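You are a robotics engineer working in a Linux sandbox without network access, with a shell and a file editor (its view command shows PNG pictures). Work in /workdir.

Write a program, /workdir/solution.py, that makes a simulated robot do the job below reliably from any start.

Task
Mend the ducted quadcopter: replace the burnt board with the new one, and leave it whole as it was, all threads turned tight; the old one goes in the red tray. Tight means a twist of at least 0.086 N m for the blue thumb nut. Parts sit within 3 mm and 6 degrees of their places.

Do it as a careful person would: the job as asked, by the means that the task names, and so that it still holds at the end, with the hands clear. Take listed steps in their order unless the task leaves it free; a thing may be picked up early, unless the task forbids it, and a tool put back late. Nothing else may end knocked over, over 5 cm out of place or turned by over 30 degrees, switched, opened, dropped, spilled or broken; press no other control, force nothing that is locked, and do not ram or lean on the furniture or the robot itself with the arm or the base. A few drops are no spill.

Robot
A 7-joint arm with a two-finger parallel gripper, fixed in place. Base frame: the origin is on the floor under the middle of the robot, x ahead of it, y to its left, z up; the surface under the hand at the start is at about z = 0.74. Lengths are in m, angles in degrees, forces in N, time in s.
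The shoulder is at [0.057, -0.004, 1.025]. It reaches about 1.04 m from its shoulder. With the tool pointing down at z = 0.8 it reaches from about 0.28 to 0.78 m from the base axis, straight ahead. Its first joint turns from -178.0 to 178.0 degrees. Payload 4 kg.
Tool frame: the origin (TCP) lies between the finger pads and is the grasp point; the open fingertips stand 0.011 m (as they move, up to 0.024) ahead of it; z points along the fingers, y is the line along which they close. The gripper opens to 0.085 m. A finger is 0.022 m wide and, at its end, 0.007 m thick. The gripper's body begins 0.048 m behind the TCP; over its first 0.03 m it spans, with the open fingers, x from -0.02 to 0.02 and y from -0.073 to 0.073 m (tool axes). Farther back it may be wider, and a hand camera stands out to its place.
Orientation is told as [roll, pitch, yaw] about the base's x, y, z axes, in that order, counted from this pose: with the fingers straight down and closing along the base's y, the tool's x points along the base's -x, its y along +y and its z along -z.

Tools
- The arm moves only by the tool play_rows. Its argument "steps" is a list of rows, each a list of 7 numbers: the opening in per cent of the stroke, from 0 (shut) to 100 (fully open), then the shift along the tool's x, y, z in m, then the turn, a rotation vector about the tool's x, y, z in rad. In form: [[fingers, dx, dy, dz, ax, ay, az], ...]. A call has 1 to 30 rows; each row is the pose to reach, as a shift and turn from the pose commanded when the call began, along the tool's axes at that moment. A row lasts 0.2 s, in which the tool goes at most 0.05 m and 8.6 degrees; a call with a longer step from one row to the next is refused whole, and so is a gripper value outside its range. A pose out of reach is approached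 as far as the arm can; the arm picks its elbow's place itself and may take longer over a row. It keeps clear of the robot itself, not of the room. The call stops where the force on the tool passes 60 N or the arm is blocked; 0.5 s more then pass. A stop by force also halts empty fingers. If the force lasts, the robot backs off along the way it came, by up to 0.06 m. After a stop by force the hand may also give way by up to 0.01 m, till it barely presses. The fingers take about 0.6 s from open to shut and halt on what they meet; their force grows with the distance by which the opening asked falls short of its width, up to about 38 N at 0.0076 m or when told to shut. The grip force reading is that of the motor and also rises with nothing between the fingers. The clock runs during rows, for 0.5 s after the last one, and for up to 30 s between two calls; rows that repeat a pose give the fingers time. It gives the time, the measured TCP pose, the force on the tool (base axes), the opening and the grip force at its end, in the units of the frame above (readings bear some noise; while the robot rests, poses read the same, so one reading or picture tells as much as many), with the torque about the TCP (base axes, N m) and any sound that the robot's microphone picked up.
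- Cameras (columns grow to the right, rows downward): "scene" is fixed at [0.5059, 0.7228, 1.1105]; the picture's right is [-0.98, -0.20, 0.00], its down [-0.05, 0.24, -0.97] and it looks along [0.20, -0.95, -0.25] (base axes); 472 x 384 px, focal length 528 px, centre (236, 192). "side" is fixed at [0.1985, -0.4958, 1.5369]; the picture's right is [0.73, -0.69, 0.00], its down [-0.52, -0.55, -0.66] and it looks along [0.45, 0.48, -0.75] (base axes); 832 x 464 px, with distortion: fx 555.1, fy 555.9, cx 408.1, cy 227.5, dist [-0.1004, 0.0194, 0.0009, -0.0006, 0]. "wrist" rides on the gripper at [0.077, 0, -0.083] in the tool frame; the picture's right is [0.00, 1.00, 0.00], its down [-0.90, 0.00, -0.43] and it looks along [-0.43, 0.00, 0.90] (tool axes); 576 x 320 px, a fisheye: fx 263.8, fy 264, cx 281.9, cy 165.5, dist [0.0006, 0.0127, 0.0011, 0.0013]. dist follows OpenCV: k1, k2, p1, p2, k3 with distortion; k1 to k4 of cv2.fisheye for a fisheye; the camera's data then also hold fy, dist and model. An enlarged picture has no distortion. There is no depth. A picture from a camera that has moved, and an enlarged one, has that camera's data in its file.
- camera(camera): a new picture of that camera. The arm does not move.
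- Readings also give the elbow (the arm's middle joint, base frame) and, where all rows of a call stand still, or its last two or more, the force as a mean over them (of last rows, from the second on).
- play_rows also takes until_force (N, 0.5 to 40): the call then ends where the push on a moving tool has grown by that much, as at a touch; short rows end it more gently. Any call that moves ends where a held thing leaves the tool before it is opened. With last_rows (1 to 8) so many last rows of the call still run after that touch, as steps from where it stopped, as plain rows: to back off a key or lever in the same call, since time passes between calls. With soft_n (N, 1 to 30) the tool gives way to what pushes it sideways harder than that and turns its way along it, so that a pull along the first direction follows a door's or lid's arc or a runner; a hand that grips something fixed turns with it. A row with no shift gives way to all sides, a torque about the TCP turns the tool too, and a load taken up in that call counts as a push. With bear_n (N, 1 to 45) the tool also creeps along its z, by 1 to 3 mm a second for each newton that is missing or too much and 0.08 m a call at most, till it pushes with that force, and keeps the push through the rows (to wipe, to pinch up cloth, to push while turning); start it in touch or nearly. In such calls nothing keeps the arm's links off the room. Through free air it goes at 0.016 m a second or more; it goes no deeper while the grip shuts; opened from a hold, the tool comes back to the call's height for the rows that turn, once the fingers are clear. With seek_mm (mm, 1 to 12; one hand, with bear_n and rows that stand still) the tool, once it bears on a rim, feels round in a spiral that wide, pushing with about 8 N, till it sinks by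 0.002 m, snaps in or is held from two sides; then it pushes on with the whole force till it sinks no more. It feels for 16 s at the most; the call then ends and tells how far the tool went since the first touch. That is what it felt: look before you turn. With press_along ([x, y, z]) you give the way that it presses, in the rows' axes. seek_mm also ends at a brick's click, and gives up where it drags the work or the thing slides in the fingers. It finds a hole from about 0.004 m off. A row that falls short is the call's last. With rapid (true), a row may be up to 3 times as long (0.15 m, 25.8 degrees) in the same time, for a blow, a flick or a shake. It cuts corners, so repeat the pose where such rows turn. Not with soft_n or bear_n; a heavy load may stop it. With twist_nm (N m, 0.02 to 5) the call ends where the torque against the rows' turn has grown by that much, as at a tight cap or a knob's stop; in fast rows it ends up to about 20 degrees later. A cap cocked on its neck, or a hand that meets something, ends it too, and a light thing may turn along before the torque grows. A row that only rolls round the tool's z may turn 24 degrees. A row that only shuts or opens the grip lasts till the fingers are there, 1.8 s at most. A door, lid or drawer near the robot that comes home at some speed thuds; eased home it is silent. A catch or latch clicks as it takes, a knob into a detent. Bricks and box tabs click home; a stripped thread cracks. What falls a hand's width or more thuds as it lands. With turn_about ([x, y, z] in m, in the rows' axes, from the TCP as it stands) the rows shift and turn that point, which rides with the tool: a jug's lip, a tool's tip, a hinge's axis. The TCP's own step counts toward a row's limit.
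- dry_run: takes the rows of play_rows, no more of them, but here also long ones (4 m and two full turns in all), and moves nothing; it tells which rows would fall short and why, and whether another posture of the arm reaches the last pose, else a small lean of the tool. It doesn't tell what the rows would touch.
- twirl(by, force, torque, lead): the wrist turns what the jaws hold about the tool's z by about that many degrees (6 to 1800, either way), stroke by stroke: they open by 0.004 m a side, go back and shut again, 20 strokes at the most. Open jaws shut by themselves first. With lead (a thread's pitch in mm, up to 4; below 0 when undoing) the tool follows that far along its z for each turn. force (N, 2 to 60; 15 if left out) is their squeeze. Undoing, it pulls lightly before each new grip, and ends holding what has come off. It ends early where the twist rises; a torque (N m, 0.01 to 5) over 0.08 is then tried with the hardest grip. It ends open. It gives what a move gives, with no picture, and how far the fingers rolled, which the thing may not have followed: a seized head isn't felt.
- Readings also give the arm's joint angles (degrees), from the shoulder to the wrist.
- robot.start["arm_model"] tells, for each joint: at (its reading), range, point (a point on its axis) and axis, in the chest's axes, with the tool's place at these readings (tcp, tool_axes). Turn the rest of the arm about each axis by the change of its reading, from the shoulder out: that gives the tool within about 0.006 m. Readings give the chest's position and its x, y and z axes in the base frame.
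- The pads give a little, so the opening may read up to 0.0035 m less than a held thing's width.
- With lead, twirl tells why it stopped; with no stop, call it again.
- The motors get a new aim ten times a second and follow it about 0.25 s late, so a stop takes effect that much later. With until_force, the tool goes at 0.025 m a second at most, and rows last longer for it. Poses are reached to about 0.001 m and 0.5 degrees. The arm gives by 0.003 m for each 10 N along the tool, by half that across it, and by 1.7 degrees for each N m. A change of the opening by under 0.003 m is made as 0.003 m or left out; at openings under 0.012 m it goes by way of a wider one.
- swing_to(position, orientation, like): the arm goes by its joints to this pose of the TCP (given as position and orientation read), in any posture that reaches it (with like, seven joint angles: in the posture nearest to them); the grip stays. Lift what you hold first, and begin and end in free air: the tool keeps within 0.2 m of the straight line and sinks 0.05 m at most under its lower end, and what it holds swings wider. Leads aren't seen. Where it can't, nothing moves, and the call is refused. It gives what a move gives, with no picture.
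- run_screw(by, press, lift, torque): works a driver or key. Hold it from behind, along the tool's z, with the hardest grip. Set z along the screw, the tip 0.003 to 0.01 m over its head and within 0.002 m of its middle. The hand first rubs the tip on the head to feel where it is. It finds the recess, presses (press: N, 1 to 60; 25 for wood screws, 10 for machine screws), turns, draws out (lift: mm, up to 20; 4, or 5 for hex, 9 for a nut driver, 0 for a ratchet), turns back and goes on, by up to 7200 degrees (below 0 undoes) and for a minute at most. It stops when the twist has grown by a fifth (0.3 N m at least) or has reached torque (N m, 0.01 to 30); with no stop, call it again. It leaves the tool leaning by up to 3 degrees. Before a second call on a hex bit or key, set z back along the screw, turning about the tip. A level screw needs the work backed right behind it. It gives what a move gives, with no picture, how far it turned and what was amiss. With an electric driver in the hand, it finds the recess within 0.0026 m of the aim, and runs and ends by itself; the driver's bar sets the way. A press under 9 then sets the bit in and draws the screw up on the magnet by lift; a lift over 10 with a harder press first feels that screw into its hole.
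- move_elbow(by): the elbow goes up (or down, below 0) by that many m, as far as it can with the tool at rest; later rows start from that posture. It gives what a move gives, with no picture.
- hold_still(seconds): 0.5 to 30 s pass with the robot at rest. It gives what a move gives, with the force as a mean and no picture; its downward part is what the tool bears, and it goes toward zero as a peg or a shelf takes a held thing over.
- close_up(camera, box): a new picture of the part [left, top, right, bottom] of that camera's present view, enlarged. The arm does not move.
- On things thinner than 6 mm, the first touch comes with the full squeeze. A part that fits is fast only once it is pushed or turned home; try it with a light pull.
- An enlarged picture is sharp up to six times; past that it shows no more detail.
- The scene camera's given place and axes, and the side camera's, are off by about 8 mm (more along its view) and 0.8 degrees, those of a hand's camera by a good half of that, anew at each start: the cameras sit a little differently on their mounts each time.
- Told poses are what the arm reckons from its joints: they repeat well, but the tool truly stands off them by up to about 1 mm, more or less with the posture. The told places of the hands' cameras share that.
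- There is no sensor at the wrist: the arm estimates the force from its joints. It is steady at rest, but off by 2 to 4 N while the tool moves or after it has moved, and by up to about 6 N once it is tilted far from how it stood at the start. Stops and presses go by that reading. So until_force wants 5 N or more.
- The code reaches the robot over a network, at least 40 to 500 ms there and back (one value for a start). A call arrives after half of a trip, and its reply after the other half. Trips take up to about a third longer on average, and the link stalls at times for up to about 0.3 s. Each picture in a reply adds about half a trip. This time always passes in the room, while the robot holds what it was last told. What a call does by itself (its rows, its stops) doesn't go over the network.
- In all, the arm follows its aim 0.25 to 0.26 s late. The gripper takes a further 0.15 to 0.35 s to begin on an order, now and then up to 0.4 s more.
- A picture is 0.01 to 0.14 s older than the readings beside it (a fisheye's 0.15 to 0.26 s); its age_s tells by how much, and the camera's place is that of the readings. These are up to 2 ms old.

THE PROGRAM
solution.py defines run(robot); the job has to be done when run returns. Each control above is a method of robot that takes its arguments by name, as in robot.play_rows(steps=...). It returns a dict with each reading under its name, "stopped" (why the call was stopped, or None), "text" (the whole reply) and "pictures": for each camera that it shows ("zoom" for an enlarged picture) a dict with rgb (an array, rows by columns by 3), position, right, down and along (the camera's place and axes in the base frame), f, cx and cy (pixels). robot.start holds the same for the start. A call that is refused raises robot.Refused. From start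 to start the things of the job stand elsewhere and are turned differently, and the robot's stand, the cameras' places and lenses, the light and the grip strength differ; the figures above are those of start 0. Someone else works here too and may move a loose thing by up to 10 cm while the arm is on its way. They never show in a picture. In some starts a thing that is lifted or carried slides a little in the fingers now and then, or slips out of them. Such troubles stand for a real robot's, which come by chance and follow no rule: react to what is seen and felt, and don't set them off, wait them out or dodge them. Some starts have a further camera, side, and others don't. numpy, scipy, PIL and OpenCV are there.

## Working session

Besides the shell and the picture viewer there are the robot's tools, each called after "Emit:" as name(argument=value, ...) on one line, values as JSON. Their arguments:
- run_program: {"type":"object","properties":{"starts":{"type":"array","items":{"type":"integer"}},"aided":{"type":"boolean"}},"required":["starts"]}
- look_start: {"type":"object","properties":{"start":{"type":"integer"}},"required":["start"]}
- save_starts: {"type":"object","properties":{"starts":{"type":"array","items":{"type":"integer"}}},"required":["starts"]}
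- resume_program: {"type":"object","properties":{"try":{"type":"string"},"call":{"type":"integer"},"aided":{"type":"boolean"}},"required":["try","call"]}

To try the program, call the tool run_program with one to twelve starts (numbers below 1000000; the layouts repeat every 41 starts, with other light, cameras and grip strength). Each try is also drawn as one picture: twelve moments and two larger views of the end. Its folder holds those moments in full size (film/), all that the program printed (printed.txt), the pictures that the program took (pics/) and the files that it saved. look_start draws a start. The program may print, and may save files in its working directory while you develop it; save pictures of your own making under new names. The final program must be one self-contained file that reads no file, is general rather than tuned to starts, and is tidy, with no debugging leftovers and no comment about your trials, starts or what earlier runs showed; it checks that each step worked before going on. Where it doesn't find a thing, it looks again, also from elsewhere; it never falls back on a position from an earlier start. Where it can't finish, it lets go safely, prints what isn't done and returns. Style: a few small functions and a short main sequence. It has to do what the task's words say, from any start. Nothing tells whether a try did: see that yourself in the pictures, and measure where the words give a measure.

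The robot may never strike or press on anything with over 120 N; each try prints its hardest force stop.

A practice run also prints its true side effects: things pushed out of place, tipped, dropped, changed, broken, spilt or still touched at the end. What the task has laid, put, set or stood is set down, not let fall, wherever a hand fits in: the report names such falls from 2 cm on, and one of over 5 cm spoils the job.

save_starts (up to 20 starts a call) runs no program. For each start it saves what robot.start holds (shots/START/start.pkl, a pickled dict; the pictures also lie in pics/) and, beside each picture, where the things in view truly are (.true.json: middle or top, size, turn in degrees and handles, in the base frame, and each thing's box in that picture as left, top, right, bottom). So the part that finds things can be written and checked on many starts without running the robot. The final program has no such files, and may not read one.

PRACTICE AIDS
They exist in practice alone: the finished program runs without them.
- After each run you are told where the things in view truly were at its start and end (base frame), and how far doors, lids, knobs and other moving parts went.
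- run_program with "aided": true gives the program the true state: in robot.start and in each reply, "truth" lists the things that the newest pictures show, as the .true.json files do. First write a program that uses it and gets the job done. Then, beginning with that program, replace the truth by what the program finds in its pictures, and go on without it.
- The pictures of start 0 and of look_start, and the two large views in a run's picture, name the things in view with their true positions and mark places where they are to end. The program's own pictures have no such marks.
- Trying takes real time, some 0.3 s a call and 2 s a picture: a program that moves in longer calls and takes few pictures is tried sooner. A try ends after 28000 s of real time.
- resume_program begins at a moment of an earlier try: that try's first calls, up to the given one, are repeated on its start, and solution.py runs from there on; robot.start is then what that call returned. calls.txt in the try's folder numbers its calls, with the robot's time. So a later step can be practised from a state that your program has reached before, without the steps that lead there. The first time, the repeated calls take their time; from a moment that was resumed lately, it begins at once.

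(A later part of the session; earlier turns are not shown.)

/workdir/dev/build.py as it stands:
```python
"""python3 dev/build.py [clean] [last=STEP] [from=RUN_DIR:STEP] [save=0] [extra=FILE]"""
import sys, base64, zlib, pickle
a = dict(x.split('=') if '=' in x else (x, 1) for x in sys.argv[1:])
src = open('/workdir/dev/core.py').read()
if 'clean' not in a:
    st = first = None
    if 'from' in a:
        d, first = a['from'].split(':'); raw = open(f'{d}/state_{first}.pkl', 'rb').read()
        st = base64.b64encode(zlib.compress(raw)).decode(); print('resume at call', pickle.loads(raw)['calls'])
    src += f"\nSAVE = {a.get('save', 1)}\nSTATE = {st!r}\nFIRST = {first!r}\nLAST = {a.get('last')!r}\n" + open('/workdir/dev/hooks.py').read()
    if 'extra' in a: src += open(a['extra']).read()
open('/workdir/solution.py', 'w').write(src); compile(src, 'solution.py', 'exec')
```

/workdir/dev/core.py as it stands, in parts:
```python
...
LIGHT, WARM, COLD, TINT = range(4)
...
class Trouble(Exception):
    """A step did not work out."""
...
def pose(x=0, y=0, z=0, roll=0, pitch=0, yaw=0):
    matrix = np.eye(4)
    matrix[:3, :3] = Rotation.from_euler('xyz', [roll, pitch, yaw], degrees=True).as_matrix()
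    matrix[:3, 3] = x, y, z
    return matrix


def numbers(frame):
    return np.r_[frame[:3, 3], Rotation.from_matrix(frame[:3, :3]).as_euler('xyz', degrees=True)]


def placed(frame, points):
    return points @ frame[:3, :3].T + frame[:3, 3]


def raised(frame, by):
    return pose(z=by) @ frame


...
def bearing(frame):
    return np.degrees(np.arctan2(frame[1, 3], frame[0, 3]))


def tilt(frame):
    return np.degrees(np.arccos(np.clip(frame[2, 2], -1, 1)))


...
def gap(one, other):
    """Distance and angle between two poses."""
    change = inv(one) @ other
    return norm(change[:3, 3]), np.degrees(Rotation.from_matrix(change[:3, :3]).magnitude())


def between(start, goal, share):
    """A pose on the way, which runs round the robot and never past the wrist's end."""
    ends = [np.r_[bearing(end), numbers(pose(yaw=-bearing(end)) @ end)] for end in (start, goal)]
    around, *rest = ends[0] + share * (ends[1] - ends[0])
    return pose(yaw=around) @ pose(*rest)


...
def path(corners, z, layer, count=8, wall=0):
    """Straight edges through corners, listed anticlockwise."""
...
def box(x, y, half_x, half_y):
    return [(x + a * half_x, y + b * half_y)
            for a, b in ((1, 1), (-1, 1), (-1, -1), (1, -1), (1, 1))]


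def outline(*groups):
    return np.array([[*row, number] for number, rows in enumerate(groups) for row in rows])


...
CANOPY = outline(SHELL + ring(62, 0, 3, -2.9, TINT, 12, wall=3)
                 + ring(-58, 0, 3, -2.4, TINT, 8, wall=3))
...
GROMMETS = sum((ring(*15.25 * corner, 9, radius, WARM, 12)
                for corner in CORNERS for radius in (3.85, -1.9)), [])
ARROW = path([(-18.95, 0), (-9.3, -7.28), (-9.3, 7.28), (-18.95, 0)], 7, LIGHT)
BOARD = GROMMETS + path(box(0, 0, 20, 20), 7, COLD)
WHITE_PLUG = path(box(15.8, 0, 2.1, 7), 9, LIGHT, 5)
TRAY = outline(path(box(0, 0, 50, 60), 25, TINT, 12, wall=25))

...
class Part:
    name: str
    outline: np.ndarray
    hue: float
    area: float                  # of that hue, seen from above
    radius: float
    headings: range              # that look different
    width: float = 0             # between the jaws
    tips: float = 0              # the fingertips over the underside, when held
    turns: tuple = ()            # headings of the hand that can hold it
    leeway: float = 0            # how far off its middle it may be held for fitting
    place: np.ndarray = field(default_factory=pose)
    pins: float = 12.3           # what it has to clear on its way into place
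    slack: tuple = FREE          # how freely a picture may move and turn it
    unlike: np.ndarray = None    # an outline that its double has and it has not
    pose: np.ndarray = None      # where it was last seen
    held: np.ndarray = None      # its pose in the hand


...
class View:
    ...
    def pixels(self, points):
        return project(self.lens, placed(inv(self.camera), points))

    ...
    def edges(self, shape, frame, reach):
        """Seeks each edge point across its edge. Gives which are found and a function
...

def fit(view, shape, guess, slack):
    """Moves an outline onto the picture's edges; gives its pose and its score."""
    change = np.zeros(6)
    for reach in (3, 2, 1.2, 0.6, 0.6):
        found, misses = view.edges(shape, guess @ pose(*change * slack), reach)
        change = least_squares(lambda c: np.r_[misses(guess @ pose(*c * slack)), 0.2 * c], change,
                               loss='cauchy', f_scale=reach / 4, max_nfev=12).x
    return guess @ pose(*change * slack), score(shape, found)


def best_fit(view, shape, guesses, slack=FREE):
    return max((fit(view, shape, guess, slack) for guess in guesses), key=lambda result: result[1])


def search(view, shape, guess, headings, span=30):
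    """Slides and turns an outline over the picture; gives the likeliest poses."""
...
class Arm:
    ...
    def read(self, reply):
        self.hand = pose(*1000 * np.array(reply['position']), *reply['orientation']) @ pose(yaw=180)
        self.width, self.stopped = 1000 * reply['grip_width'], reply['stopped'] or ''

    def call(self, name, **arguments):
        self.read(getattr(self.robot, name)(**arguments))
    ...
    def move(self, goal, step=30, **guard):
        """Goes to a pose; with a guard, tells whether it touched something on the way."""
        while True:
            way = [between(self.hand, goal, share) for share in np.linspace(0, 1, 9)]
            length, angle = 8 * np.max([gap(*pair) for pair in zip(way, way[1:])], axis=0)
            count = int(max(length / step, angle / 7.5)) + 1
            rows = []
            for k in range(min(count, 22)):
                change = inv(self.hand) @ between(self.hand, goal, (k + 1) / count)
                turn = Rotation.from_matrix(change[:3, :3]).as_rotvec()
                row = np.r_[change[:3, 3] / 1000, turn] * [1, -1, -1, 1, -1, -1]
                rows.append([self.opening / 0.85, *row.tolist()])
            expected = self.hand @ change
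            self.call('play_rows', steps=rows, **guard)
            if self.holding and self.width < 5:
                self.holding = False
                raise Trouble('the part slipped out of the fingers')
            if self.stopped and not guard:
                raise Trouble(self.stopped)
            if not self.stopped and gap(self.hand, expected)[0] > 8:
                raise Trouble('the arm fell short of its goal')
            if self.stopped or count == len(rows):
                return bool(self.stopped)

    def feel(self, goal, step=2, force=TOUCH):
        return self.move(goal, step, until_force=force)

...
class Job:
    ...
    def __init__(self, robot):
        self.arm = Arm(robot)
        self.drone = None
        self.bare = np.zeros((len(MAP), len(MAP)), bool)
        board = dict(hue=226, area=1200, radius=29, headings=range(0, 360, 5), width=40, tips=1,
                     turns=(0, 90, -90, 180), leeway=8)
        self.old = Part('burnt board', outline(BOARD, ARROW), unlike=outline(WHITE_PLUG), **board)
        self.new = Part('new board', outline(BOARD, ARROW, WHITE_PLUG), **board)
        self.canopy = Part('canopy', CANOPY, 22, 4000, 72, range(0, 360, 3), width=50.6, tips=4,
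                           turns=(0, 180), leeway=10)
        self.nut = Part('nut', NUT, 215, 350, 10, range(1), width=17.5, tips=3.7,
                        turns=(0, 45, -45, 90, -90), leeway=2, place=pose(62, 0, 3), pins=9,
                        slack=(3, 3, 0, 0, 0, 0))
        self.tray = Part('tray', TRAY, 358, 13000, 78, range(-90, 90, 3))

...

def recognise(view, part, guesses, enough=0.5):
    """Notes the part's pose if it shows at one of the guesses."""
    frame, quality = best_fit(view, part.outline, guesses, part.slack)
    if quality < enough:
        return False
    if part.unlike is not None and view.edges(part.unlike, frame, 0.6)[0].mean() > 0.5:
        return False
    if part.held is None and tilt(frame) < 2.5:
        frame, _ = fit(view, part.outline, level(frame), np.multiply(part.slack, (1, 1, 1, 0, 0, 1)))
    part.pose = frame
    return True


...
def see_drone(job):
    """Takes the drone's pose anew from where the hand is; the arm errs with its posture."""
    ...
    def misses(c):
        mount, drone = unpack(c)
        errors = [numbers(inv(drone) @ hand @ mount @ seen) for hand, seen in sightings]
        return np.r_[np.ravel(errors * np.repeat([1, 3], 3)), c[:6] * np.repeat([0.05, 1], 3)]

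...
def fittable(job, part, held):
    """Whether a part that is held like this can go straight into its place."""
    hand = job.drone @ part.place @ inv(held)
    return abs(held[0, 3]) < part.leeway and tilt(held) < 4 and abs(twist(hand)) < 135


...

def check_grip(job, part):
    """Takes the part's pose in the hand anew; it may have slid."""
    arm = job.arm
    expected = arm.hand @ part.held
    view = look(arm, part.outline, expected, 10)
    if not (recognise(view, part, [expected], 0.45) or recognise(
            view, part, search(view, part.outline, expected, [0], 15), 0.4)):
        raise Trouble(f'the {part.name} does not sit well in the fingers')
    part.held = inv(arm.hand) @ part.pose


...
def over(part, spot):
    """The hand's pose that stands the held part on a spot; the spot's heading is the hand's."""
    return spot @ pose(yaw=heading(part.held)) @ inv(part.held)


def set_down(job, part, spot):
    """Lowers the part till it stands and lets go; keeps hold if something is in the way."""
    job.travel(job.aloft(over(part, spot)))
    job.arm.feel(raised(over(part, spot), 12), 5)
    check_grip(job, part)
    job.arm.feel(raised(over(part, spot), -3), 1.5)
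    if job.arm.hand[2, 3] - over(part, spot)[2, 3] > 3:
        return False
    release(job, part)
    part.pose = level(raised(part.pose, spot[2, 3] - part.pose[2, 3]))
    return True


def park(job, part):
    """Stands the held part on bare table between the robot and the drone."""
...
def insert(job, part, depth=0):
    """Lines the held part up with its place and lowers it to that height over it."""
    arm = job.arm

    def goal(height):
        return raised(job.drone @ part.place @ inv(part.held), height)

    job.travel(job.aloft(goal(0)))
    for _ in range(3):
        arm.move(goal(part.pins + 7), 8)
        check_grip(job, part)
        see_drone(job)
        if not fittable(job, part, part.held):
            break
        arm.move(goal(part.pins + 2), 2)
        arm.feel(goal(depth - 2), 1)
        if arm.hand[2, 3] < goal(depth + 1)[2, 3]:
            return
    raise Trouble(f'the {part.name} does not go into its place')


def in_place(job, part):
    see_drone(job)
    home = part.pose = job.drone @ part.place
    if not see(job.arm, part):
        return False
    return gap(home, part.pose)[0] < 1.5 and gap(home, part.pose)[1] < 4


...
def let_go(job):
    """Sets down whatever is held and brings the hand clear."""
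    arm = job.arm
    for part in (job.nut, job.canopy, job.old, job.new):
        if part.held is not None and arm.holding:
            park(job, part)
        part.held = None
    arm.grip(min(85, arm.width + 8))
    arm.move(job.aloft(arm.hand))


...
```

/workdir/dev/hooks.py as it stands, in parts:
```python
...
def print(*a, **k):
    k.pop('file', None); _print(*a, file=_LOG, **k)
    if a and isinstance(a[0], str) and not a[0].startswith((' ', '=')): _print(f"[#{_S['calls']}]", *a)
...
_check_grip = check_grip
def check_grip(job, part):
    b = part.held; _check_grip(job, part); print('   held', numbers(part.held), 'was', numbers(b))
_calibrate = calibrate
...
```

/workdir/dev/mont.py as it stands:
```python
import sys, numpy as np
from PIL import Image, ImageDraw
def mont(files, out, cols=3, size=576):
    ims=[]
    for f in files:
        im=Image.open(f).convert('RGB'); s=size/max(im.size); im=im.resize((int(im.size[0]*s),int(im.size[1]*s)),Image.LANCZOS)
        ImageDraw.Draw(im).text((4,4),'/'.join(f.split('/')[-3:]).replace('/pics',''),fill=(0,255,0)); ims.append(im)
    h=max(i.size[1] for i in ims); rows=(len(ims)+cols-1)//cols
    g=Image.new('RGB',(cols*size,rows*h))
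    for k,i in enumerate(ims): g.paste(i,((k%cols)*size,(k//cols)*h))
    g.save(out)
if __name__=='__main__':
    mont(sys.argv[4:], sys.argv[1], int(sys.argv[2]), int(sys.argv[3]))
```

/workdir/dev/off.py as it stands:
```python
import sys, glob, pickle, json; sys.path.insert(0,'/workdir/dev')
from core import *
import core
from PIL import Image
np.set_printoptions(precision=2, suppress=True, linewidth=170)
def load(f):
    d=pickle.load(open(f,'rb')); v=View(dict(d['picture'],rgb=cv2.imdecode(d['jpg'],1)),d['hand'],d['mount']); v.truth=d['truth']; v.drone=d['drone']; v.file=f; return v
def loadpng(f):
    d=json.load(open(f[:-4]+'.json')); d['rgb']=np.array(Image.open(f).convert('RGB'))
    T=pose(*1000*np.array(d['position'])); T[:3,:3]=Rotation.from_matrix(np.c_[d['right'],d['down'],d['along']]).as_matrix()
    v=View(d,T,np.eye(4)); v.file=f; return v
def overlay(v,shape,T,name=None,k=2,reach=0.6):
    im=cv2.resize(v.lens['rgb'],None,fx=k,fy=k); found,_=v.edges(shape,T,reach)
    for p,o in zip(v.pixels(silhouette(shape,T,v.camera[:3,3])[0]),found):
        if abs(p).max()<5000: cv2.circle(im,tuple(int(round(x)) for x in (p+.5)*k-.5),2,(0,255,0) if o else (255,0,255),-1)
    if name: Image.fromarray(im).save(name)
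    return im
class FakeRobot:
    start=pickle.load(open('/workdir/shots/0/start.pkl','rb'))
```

```bash
cd /workdir; f() { cut -c1-190; }; echo ---6; sed -n '/===== fit_canopy/,/===== tighten/p' runs/013_start6/log.txt | f | sed -n '14,60p'
```

```text
---6
  #125 t407 play_rows {'n': 4, 'g': 0} -> [-186.79  120.67  -22.74    0.      0.1    20.03] F[-0.4, 0.8, 0.9] w50.8 j7 -8
  #126 t409 play_rows {'n': 6, 'g': 0} -> [-186.79  120.57   -6.14    0.1     0.     20.03] F[0.7, 0.6, -1.2] w50.8 j7 -8
    fit v127 n120 q0.72 [0.68] res0.065 at [-186.72  120.72  -31.02    0.14   -0.25   20.61] moved [ 0.4   0.01 -0.11  0.04 -0.15  0.13]
   canopy seen [423.67 156.35 755.22   0.14  -0.25  20.57] {'centre': [0.426, 0.157, 0.772], 'yaw': -70.0, 'tilt': 0, 'foot_top_z': [0.756, 0.787]}
   held [  0.11   0.07 -24.88   0.04  -0.25   0.57] was [ -0.28   0.06 -24.78  -0.    -0.1    0.45]
  #128 t410 play_rows {'n': 3, 'g': 0} -> [-186.89  120.57   67.76    0.1     0.1    20.03] F[-1.1, -0.1, 0.6] w50.8 j7 -7
  #129 t413 play_rows {'n': 8, 'g': 0} -> [ 0.88  0.68 67.36  0.1   0.4  -0.57] F[-0.4, 0.7, -0.9] w50.8 j7 -4
  #130 t414 play_rows {'n': 3, 'g': 0} -> [-0.01 -0.32 44.06  0.    0.3  -0.47] F[-0.7, 0.1, 0.1] w50.8 j7 -4
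    fit v131 n120 q0.59 [0.59] res0.069 at [ 0.43 -0.05 20.15  0.37 -1.69 -0.02] moved [ 0.46  0.2   0.97  0.32 -1.74 -0.13]
   canopy seen [610.74  35.47 806.39   0.37  -1.69  -0.05] {'centre': [0.613, 0.035, 0.822], 'yaw': -90.0, 'tilt': 0, 'foot_top_z': [0.807, 0.837]}
   held [  0.56   0.28 -23.91   0.37  -1.99   0.45] was [  0.11   0.07 -24.88   0.04  -0.25   0.57]
    fit v132 n160 q0.44 [0.44] res0.039 at [ 0.02 -0.21  0.21  0.    0.    0.01] moved [ 0.02 -0.21  0.21  0.    0.    0.01]
  #133 t416 play_rows {'n': 3, 'g': 0} -> [ 0.17  0.39 38.85 -0.4   1.5  -0.47] F[0.3, 0.7, 0.9] w50.8 j7 -4
  #134 t420 play_rows {'until_force': 7, 'n': 17, 'g': 0} -> [ 0.97 -0.01 26.15 -0.5   1.9  -0.37] F[-1.4, -0.6, 2.2] w50.8 j7 -4
      > stopped in row 17: the force on the tool changed by as much as was asked; the commanded pose now lies on the row's line, as far along as the tool got
  #135 t421 play_rows {'n': 3, 'g': 0} -> [-0.33 -0.61 42.95 -0.3   2.3  -0.37] F[0.3, 0.2, 0.0] w50.8 j7 -3
    fit v136 n120 q0.62 [0.58] res0.095 at [-0.72 -0.5  18.89 -0.4  -0.05  0.12] moved [ 0.01 -0.04 -0.15 -0.48 -0.35  0.03]
   canopy seen [609.61  34.82 805.33  -0.4   -0.05   0.09] {'centre': [0.613, 0.034, 0.821], 'yaw': -90.0, 'tilt': 2, 'foot_top_z': [0.803, 0.839]}
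   held [  0.58   0.24 -24.06  -0.12  -2.35   0.48] was [  0.56   0.28 -23.91   0.37  -1.99   0.45]
    fit v137 n160 q0.44 [0.44] res0.063 at [ 0.    0.26 -0.14  0.    0.   -0.11] moved [ 0.    0.26 -0.14  0.    0.   -0.11]
  #138 t423 play_rows {'n': 3, 'g': 0} -> [ 0.36 -0.18 37.79  0.1   2.1  -0.77] F[-1.5, -0.7, 1.4] w50.8 j7 -4
  #139 t427 play_rows {'until_force': 7, 'n': 16, 'g': 0} -> [ 1.06 -0.17 26.09  0.1   1.8  -0.17] F[-3.2, -0.8, 7.2] w50.8 j7 -3
  #140 t428 play_rows {'n': 3, 'g': 0} -> [ 0.26 -0.78 39.49 -0.1   3.1  -0.67] F[1.2, 0.8, -1.4] w50.8 j7 -4
    fit v141 n120 q0.62 [0.58] res0.086 at [-0.42 -0.58 15.54 -0.03  0.71 -0.2 ] moved [ 0.03 -0.01  0.11  0.17 -0.04 -0.02]
   canopy seen [609.91  35.   801.85  -0.03   0.71  -0.34] {'centre': [0.613, 0.035, 0.817], 'yaw': -90.0, 'tilt': 3, 'foot_top_z': [0.799, 0.836]}
   held [  0.61   0.23 -23.95   0.05  -2.39   0.46] was [  0.58   0.24 -24.06  -0.12  -2.35   0.48]
    fit v142 n160 q0.45 [0.45] res0.062 at [ 0.02 -0.3   0.13  0.    0.    0.04] moved [ 0.02 -0.3   0.13  0.    0.    0.04]
  #143 t429 play_rows {'n': 1, 'g': 0} -> [-0.16 -0.38 38.06  0.1   2.4  -0.21] F[0.1, 0.4, -0.9] w50.8 j7 -3
  #144 t433 play_rows {'until_force': 7, 'n': 17, 'g': 0} -> [ 0.84  0.12 25.96  0.1   1.9  -0.71] F[0.5, -0.2, 1.5] w50.8 j7 -4
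      > stopped in row 17: the force on the tool changed by as much as was asked; the commanded pose now lies on the row's line, as far along as the tool got
fit_canopy: the canopy does not go into its place
  #145 t434 play_rows {'n': 2, 'g': 0} -> [ 2.64  0.03 68.46 -0.1   2.6  -0.61] F[1.0, -0.1, -0.4] w50.8 j7 -4
  #146 t436 play_rows {'n': 8, 'g': 0} -> [-184.06 -120.68   66.66    0.3     2.    -11.21] F[-0.1, 1.4, -0.9] w50.8 j7 4
  #147 t440 play_rows {'until_force': 7, 'n': 16, 'g': 0} -> [-185.86 -119.88  -11.04   -0.2     2.3   -11.61] F[-0.1, -0.6, 0.3] w50.8 j7 4
    fit v148 n120 q0.68 [0.67] res0.035 at [-186.61 -119.55  -35.74   -0.3     1.41  -11.31] moved [-0.44  0.03 -0.73 -0.16  1.5  -0.17]
   canopy seen [423.56 -83.97 750.71  -0.3    1.41 -11.4 ] {'centre': [0.426, -0.085, 0.767], 'yaw': -101.0, 'tilt': 2, 'foot_top_z': [0.749, 0.785]}
   held [  0.2    0.26 -24.7   -0.11  -0.89   0.3 ] was [  0.61   0.23 -23.95   0.05  -2.39   0.46]
  #149 t443 play_rows {'until_force': 7, 'n': 10, 'g': 0} -> [-187.06 -120.09  -22.74    0.1     0.5   -11.31] F[-0.6, -0.9, 5.2] w50.8 j7 5
  #150 t445 play_rows {'n': 4, 'g': 59} -> [-187.16 -120.09  -22.84    0.1     0.4   -11.31] F[0.5, -0.6, 0.1] w58.4 j7 5
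  #151 t447 play_rows {'n': 7, 'g': 59} -> [-185.26 -120.48   66.16   -0.2     0.9   -11.31] F[-0.8, -0.4, 0.2] w58.8 j7 4
  #152 t449 play_rows {'n': 4, 'g': 67} -> [-185.36 -120.48   65.86   -0.2     1.    -11.31] F[-0.6, -0.5, 0.0] w66.5 j7 4
  #153 t450 play_rows {'n': 1, 'g': 67} -> [-185.36 -120.28   67.96   -0.2     0.9   -11.31] F[0.1, -1.1, -0.1] w66.8 j7 4
   grasp canopy [ 0.    0.   24.96  0.    0.    0.  ] clear 47.6 reach 337.2 twist 0
  #154 t452 play_rows {'n': 4, 'g': 59} -> [-185.36 -120.18   67.86   -0.2     1.    -11.31] F[-0.1, -1.1, -0.2] w58.8 j7 4
    fit v155 n120 q0.89 [0.89] res0.066 at [-187.12 -119.71  -48.34    0.46    0.36  -11.05] moved [-0.06  0.07 -1.54  0.46  0.36 -0.04]
    fit v155 n120 q0.90 [0.9] res0.097 at [-187.1  -119.72  -48.25    0.      0.    -11.04] moved [ 0.03 -0.01  0.09  0.    0.    0.01]
   canopy seen [423.06 -84.14 738.2    0.     0.   -11.14] {'centre': [0.426, -0.085, 0.755], 'yaw': -101.0, 'tilt': 0, 'foot_top_z': [0.74, 0.77]}
```

```bash
cd /workdir; grep -n "fit v15[12]\|fit v14[56]\|fit v17[23]" runs/013_start3/log.txt | cut -c1-200; cd dev; cat > e7.py <<'E'
from off import *
fs=[]
for f,xyz in [('013_start6/v127',(-186.72,120.72,-31.02,0.14,-0.25,20.61)),('013_start6/v131',(0.43,-0.05,20.15,0.37,-1.69,-0.02)),('013_start6/v131',(0.0,-0.25,19.2,0.05,0.05,0.1)),('013_start6/v141',(-0.42,-0.58,15.54,-0.03,0.71,-0.2))]:
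    v=load(f'/workdir/runs/{f}.pkl'); T=v.drone@pose(*xyz)
    overlay(v,CANOPY,T,f'/tmp/n{len(fs)}.png'); fs.append(f'/tmp/n{len(fs)}.png')
import mont; mont.mont(fs,'/tmp/m.png',2,800)
E
python3 e7.py
```

```text
258:    fit v145 n172 q0.87 [0.87, 1.0, 1.0] res0.080 at [ 0.64  0.56 19.94 -0.04 -0.05  0.12] moved [ 0.03 -0.02  0.07  0.03  0.    0.02]
261:    fit v146 n160 q0.53 [0.53] res0.058 at [-0.03 -0.1   0.12  0.    0.    0.14] moved [-0.03 -0.1   0.12  0.    0.    0.14]
266:    fit v151 n160 q0.53 [0.53] res0.047 at [-0.18 -0.22 -0.77  0.    0.    0.03] moved [-0.18 -0.22 -0.77  0.    0.    0.03]
267:    fit v152 n172 q0.95 [0.95, 1.0, 1.0] res0.060 at [-0.13  0.52  1.29  0.32  0.26 -0.  ] moved [-0.13  0.52  1.29  0.32  0.26 -0.  ]
268:    fit v152 n172 q0.95 [0.95, 1.0, 1.0] res0.067 at [-0.01  0.49  1.45  0.    0.    0.05] moved [ 0.11 -0.03  0.16  0.    0.    0.05]
299:    fit v172 n160 q0.53 [0.53] res0.060 at [-0.22  0.13 -0.34  0.    0.   -0.02] moved [-0.22  0.13 -0.34  0.    0.   -0.02]
300:    fit v173 n172 q0.91 [0.91, 1.0, 1.0] res0.051 at [ 0.96 -0.14  1.05  0.21  0.27  0.15] moved [ 0.96 -0.14  1.05  0.21  0.27  0.15]
301:    fit v173 n172 q0.92 [0.92, 1.0, 1.0] res0.050 at [ 1.08 -0.16  1.23  0.    0.    0.18] moved [ 0.12 -0.02  0.18  0.    0.    0.03]
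```

View /tmp/m.png

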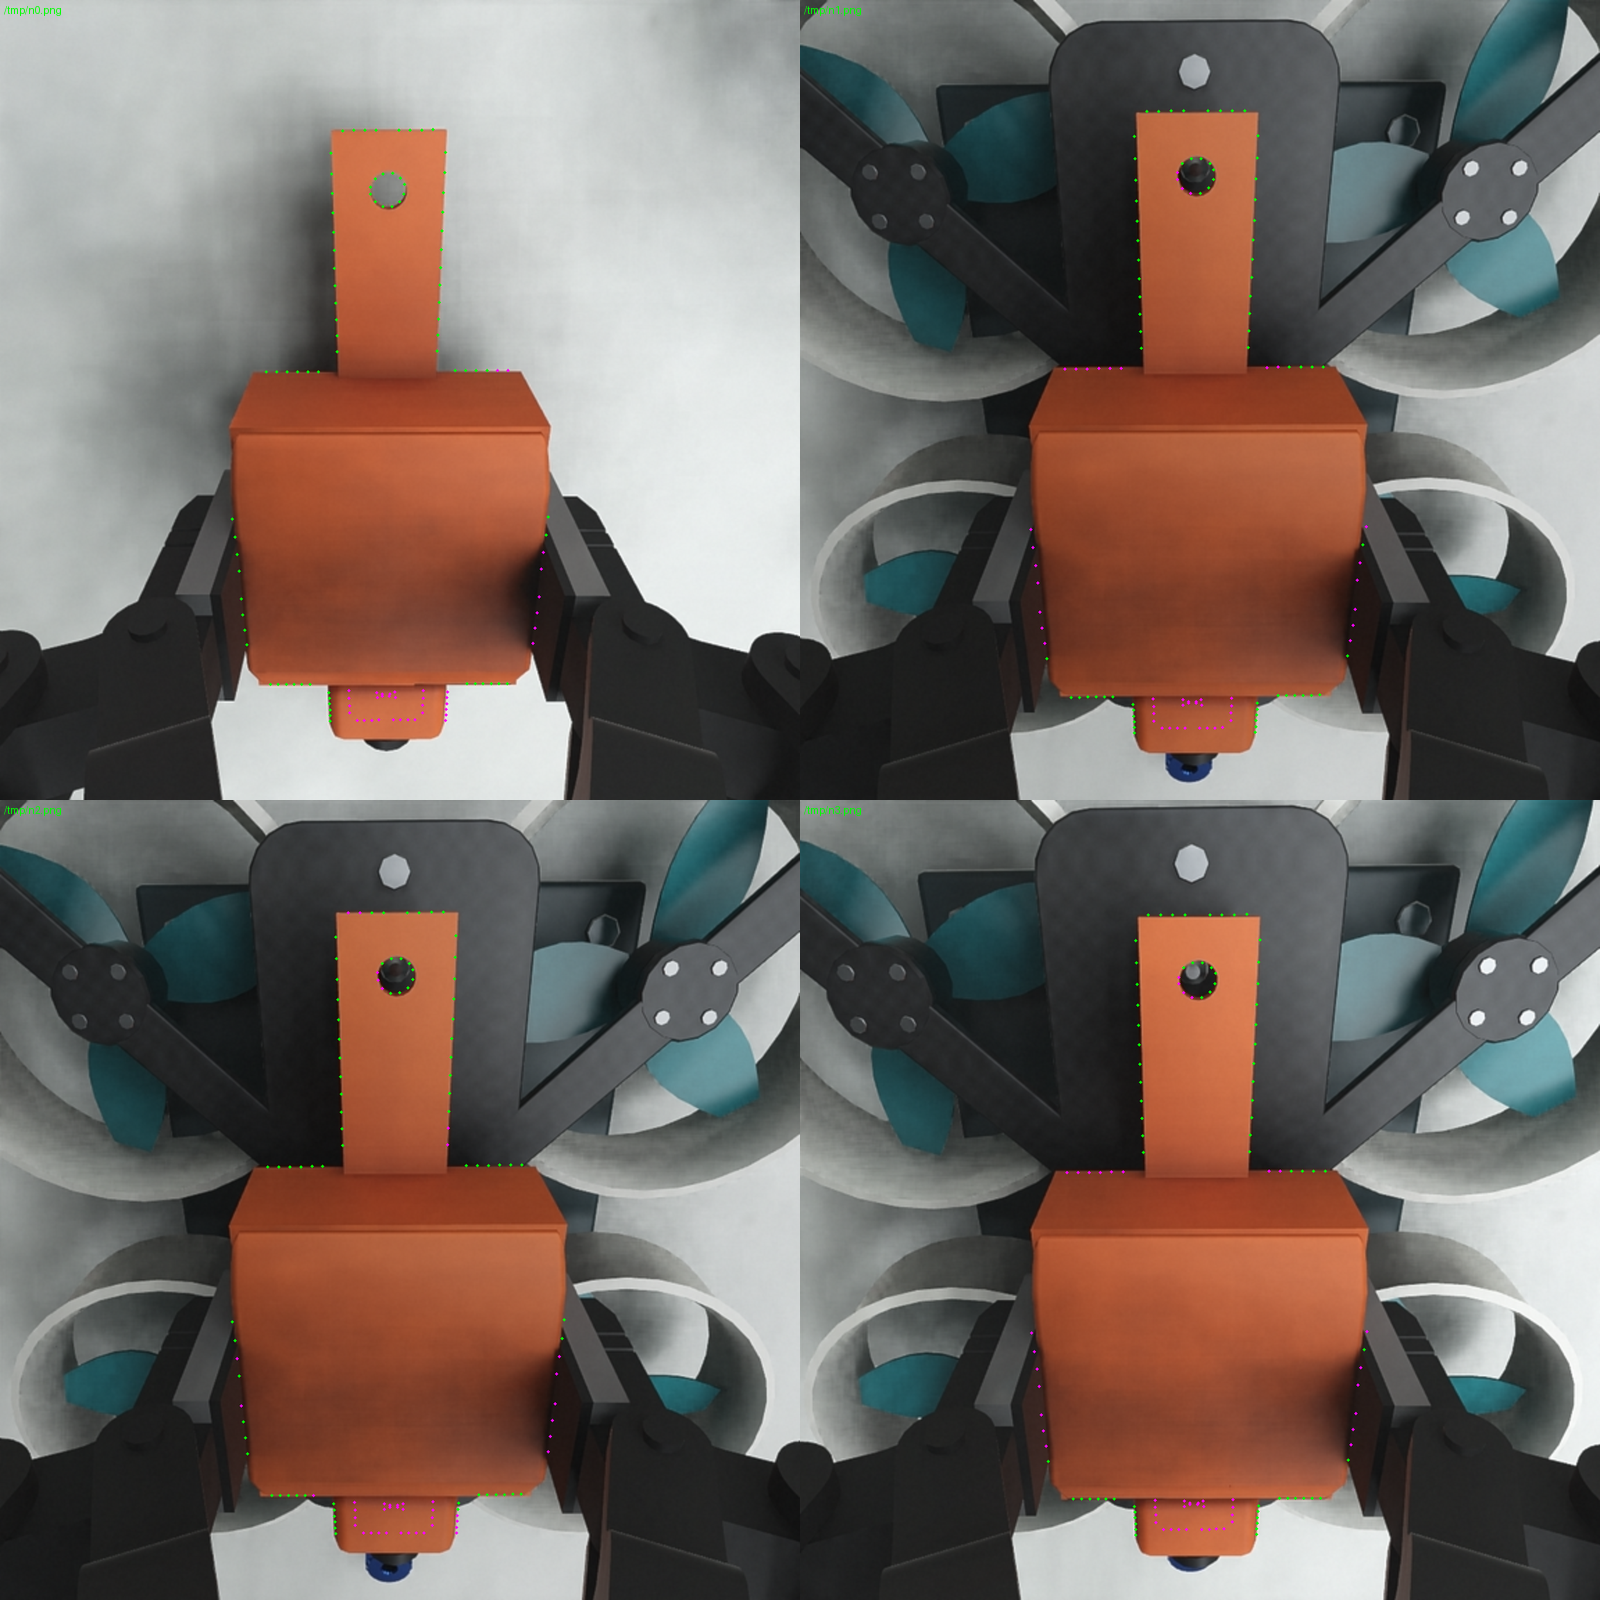

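```bash
cd /workdir; cat > dev/digest.py <<'E'
import sys,re,glob,numpy as np
def nums(s): return np.array([float(x) for x in re.findall(r'-?\d+\.?\d*',s)])
for d in sorted(glob.glob(f'/workdir/runs/{sys.argv[1]}_*'),key=lambda d:int(d.split('start')[-1])):
    out=[];step='';call='';ns=0
    for l in open(d+'/log.txt'):
        if l.startswith('====='): step=l.split()[1]
        elif l.startswith('  #'): call=l.split()[0]; last=l
        elif l.startswith('   held'):
            a,b=map(nums,l.split('was')); e=a-b; e[3:]=(e[3:]+180)%360-180
            if abs(e).max()>float(sys.argv[2] if len(sys.argv)>2 else 1.3): out.append(f'{step} {call} held change {np.round(e,1)}')
        elif 'NOT seen' in l: ns+=1
        elif 'left the tool' in l or 'out of reach' in l or 'blocked' in l: out.append(f'{step} {last[:110].strip()} {l.strip()[:60]}')
        elif not l.startswith(' ') and 'mended' not in l: out.append(f'{call} '+l.strip()[:150])
    print(d.split('/')[-1],'notseen',ns); print(''.join('    '+o+'\n' for o in out[:14]),end='')
E
python3 dev/digest.py 013
```

```text
013_start1 notseen 3
013_start2 notseen 1
    fit_canopy #122 held change [ 1.1  0.  -1.6  0.2 -2.8 -0.6]
013_start3 notseen 6
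    remove_nut #40 held change [1.7 0.3 0.  0.  0.  0. ]
    remove_canopy #53 held change [ 0.3  0.5 -0.2  0.6 -2.2  0.2]
    remove_old_board #76 t340 play_rows {'until_force': 7, 'n': 16, 'g': 0} -> [ -39.85 -250.33   35.85   -0.5     0.2    -0.13] > stopped in row 7: the held thing left the tool; the comman
    #76 remove_old_board: the part slipped out of the fingers
    #150 fit_new_board: the new board does not sit in its place
    #171 fit_new_board: the new board does not sit in its place
    fit_canopy #219 held change [-0.2 -0.3 -0.7 -0.5  2.1 -0.1]
013_start4 notseen 1
    remove_old_board #70 held change [-0.1 -0.  -1.3  0.1 -0.2  0.3]
013_start6 notseen 0
    remove_nut #39 held change [-2.   0.3  0.   0.   0.   0. ]
    remove_canopy #52 held change [ 0.4 -0.   0.7  0.5 -1.9  0.1]
    fit_canopy #130 held change [ 0.5  0.2  1.   0.3 -1.7 -0.1]
    #144 fit_canopy: the canopy does not go into its place
    fit_canopy #147 held change [-0.4  0.  -0.8 -0.2  1.5 -0.2]
    fit_canopy #165 held change [ 0.4 -0.   0.9  0.5 -1.7  0.2]
    fit_canopy #170 held change [-0.2 -0.4 -0.8 -0.5  2.4 -0. ]
013_start9 notseen 1
    remove_nut #40 held change [-1.9  0.   0.   0.   0.   0. ]
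013_start10 notseen 4
    #69 remove_old_board: the burnt board does not sit well in the fingers
    #73 Stopped: the burnt board does not sit well in the fingers. Not done: remove_old_board, fit_new_board, fit_canopy, tighten_nut
013_start12 notseen 2
    remove_nut #42 held change [-1.3  0.   0.   0.   0.   0. ]
    remove_canopy #56 held change [ 0.  -0.1  0.  -0.3  3.3 -0.2]
013_start16 notseen 381
    #165 remove_old_board: the burnt board cannot be gripped
    #298 remove_old_board: the burnt board cannot be gripped
    #432 remove_old_board: the burnt board cannot be gripped
    #567 remove_old_board: the burnt board cannot be gripped
    #680 remove_old_board: the burnt board cannot be gripped
    #789 remove_old_board: the burnt board cannot be gripped
    #794 Stopped: too many mishaps. Not done: remove_old_board, fit_new_board, fit_canopy, tighten_nut
013_start19 notseen 4
    remove_nut #45 t256 play_rows {'n': 22, 'g': 0} -> [  15.28   -0.82   67.07   -0.3     0.5  -135.39] F[-1.2, -0.3, -1.2 > out of reach, approached as far as the arm can: row 6 (row
    #45 remove_nut: the arm fell short of its goal
    remove_nut #46 t257 play_rows {'n': 19, 'g': 0} -> [  12.98    0.78   66.67   -0.3     0.5  -134.49] F[-2.8, 0.4, -0.9] > out of reach, approached as far as the arm can: row 1 (row
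    #46 Stopped: the arm fell short of its goal. Not done: remove_nut, remove_canopy, remove_old_board, fit_new_board, fit_canopy, tighten_nut
013_start20 notseen 5
    remove_nut #38 held change [-1.5 -0.2  0.   0.   0.   0. ]
    #77 remove_old_board: the burnt board does not sit well in the fingers
    #100 remove_old_board: the burnt board does not sit well in the fingers
013_start27 notseen 132
    remove_nut #40 held change [-1.9  0.1  0.   0.   0.   0. ]
    #94 remove_old_board: the burnt board is nowhere to be seen
    #139 remove_old_board: the burnt board is nowhere to be seen
    #179 remove_old_board: the burnt board is nowhere to be seen
    #216 remove_old_board: the burnt board is nowhere to be seen
    #254 remove_old_board: the burnt board is nowhere to be seen
    #306 remove_old_board: the burnt board is nowhere to be seen
    #312 Stopped: too many mishaps. Not done: remove_old_board, fit_new_board, fit_canopy, tighten_nut
```

```bash
cd /workdir; python3 - <<'E'
p='dev/core.py'; s=open(p).read()
def rep(a,b):
    global s
    assert s.count(a)==1,(s.count(a),a); s=s.replace(a,b)
# plug by brightness
rep('''BOARD = GROMMETS + path(box(0, 0, 20, 20), 7, COLD)
WHITE_PLUG = path(box(15.8, 0, 2.1, 7), 9, LIGHT, 5)
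''','''BOARD = outline(GROMMETS + path(box(0, 0, 20, 20), 7, COLD), ARROW)
''')
rep('''    unlike: np.ndarray = None    # an outline that its double has and it has not
''','''    burnt: bool = None           # tells the two boards apart
''')
rep("Part('burnt board', outline(BOARD, ARROW), unlike=outline(WHITE_PLUG), **board)","Part('burnt board', BOARD, burnt=True, **board)")
rep("Part('new board', outline(BOARD, ARROW, WHITE_PLUG), **board)","Part('new board', BOARD, burnt=False, **board)")
rep('''def recognise(view, part, guesses, enough=0.5):
    """Notes the part's pose if it shows at one of the guesses."""
    frame, quality = best_fit(view, part.outline, guesses, part.slack)
    if quality < enough:
        return False
    if part.unlike is not None and view.edges(part.unlike, frame, 0.6)[0].mean() > 0.5:
        return False
    if part.held is None and tilt(frame) < 2.5:
''','''def is_burnt(view, board):
    """Whether the board's plug is much darker than its white arrow."""
    u, v = view.pixels(placed(board, np.array([[15.8, 0, 9], [-12.5, 0, 7]]))).T
    plug, arrow = map_coordinates(view.layers[..., LIGHT], [v, u], order=1)
    return plug < 0.5 * arrow


def recognise(view, part, guesses, enough=0.5):
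    """Notes the pose of a part at rest if it shows at one of the guesses."""
    frame, quality = best_fit(view, part.outline, guesses, part.slack)
    if quality < enough or part.burnt not in (None, is_burnt(view, frame)):
        return False
    if tilt(frame) < 2.5:
''')
rep('''    if not (recognise(view, part, [expected], 0.45) or recognise(
            view, part, search(view, part.outline, expected, [0], 15), 0.4)):
        raise Trouble(f'the {part.name} does not sit well in the fingers')
    part.held = inv(arm.hand) @ part.pose
''','''    frame, quality = fit(view, part.outline, expected, np.minimum(part.slack, (1, 1, 1, 0.2, 0.2, 1)))
    if quality < 0.45 or gap(frame, expected)[0] > 1.5:
        guesses = [expected, *search(view, part.outline, expected, [0], 15)]
        frame, quality = best_fit(view, part.outline, guesses, part.slack)
    if quality > 0.4:
        part.held = inv(arm.hand) @ frame
    return quality > 0.4
''')
rep('''    """Takes the part's pose in the hand anew; it may have slid."""''','''    """Takes the part's pose in the hand anew, as it may have slid; tells whether it shows."""''')
rep('''        check_grip(job, part)
        see_drone(job)
        if not fittable(job, part, part.held):
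            break
''','''        if not (check_grip(job, part) and fittable(job, part, part.held)):
            break
        see_drone(job)
''')
# prior outside the robust loss
rep('''        change = least_squares(lambda c: np.r_[misses(guess @ pose(*c * slack)), 0.2 * c], change,
                               loss='cauchy', f_scale=reach / 4, max_nfev=12).x
''','''        change = least_squares(
            lambda c: np.r_[softened(misses(guess @ pose(*c * slack)), reach / 4), 0.2 * c],
            change, max_nfev=12).x
''')
rep('''def fit(view, shape, guess, slack):''','''def softened(errors, scale):
    """Shrinks the errors that are large, so that stray edges count for little."""
    return scale * np.sign(errors) * np.sqrt(np.log1p((errors / scale) ** 2))


def fit(view, shape, guess, slack):''')
# wrist unwrapping
rep('''def between(start, goal, share):
    """A pose on the way, which runs round the robot and never past the wrist's end."""
    ends = [np.r_[bearing(end), numbers(pose(yaw=-bearing(end)) @ end)] for end in (start, goal)]
''','''def between(start, roll, goal, share):
    """A pose on the way, which runs round the robot and unwinds the last joint from its roll."""
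    ends = [np.r_[bearing(end), numbers(pose(yaw=-bearing(end)) @ end)] for end in (start, goal)]
    ends[0][-1] += 360 * round((roll - ends[0][-1]) / 360)
''')
rep("way = [between(self.hand, goal, share) for","way = [between(self.hand, self.roll, goal, share) for")
rep("between(self.hand, goal, (k + 1) / count)","between(self.hand, self.roll, goal, (k + 1) / count)")
rep('''reply['stopped'] or ''
''','''reply['stopped'] or ''
        self.roll = reply['joint angles'][-1]
''')
rep("        if arm.hand[2, 3] < goal(depth + 1)[2, 3]:","        if arm.hand[2, 3] < goal(depth + 2)[2, 3]:")
rep("    return gap(home, part.pose)[0] < 1.5 and gap(home, part.pose)[1] < 4","    return gap(home, part.pose)[0] < 2.5 and gap(home, part.pose)[1] < 4")
rep('''    job.arm.feel(raised(over(part, spot), -3), 1.5)
    if job.arm.hand[2, 3] - over(part, spot)[2, 3] > 3:''','''    job.arm.feel(raised(over(part, spot), -6), 1.5)
    if job.arm.hand[2, 3] - over(part, spot)[2, 3] > 5:''')
rep('''        if part.held is not None and arm.holding:
            park(job, part)
        part.held = None
''','''        if part.held is not None and arm.holding:
            park(job, part)
        elif part.held is not None:
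            part.pose, part.held = arm.hand @ part.held, None
            part.pose[2, 3] = job.table
''')
open(p,'w').write(s)
p='dev/hooks.py'; s=open(p).read()
rep("b = part.held; _check_grip(job, part); print('   held', numbers(part.held), 'was', numbers(b))","b = part.held; ok = _check_grip(job, part); print('   held', numbers(part.held), 'was', numbers(b), '' if ok else 'NOT seen'); return ok")
open(p,'w').write(s)
E
python3 dev/build.py
```

```text
(no output)
```

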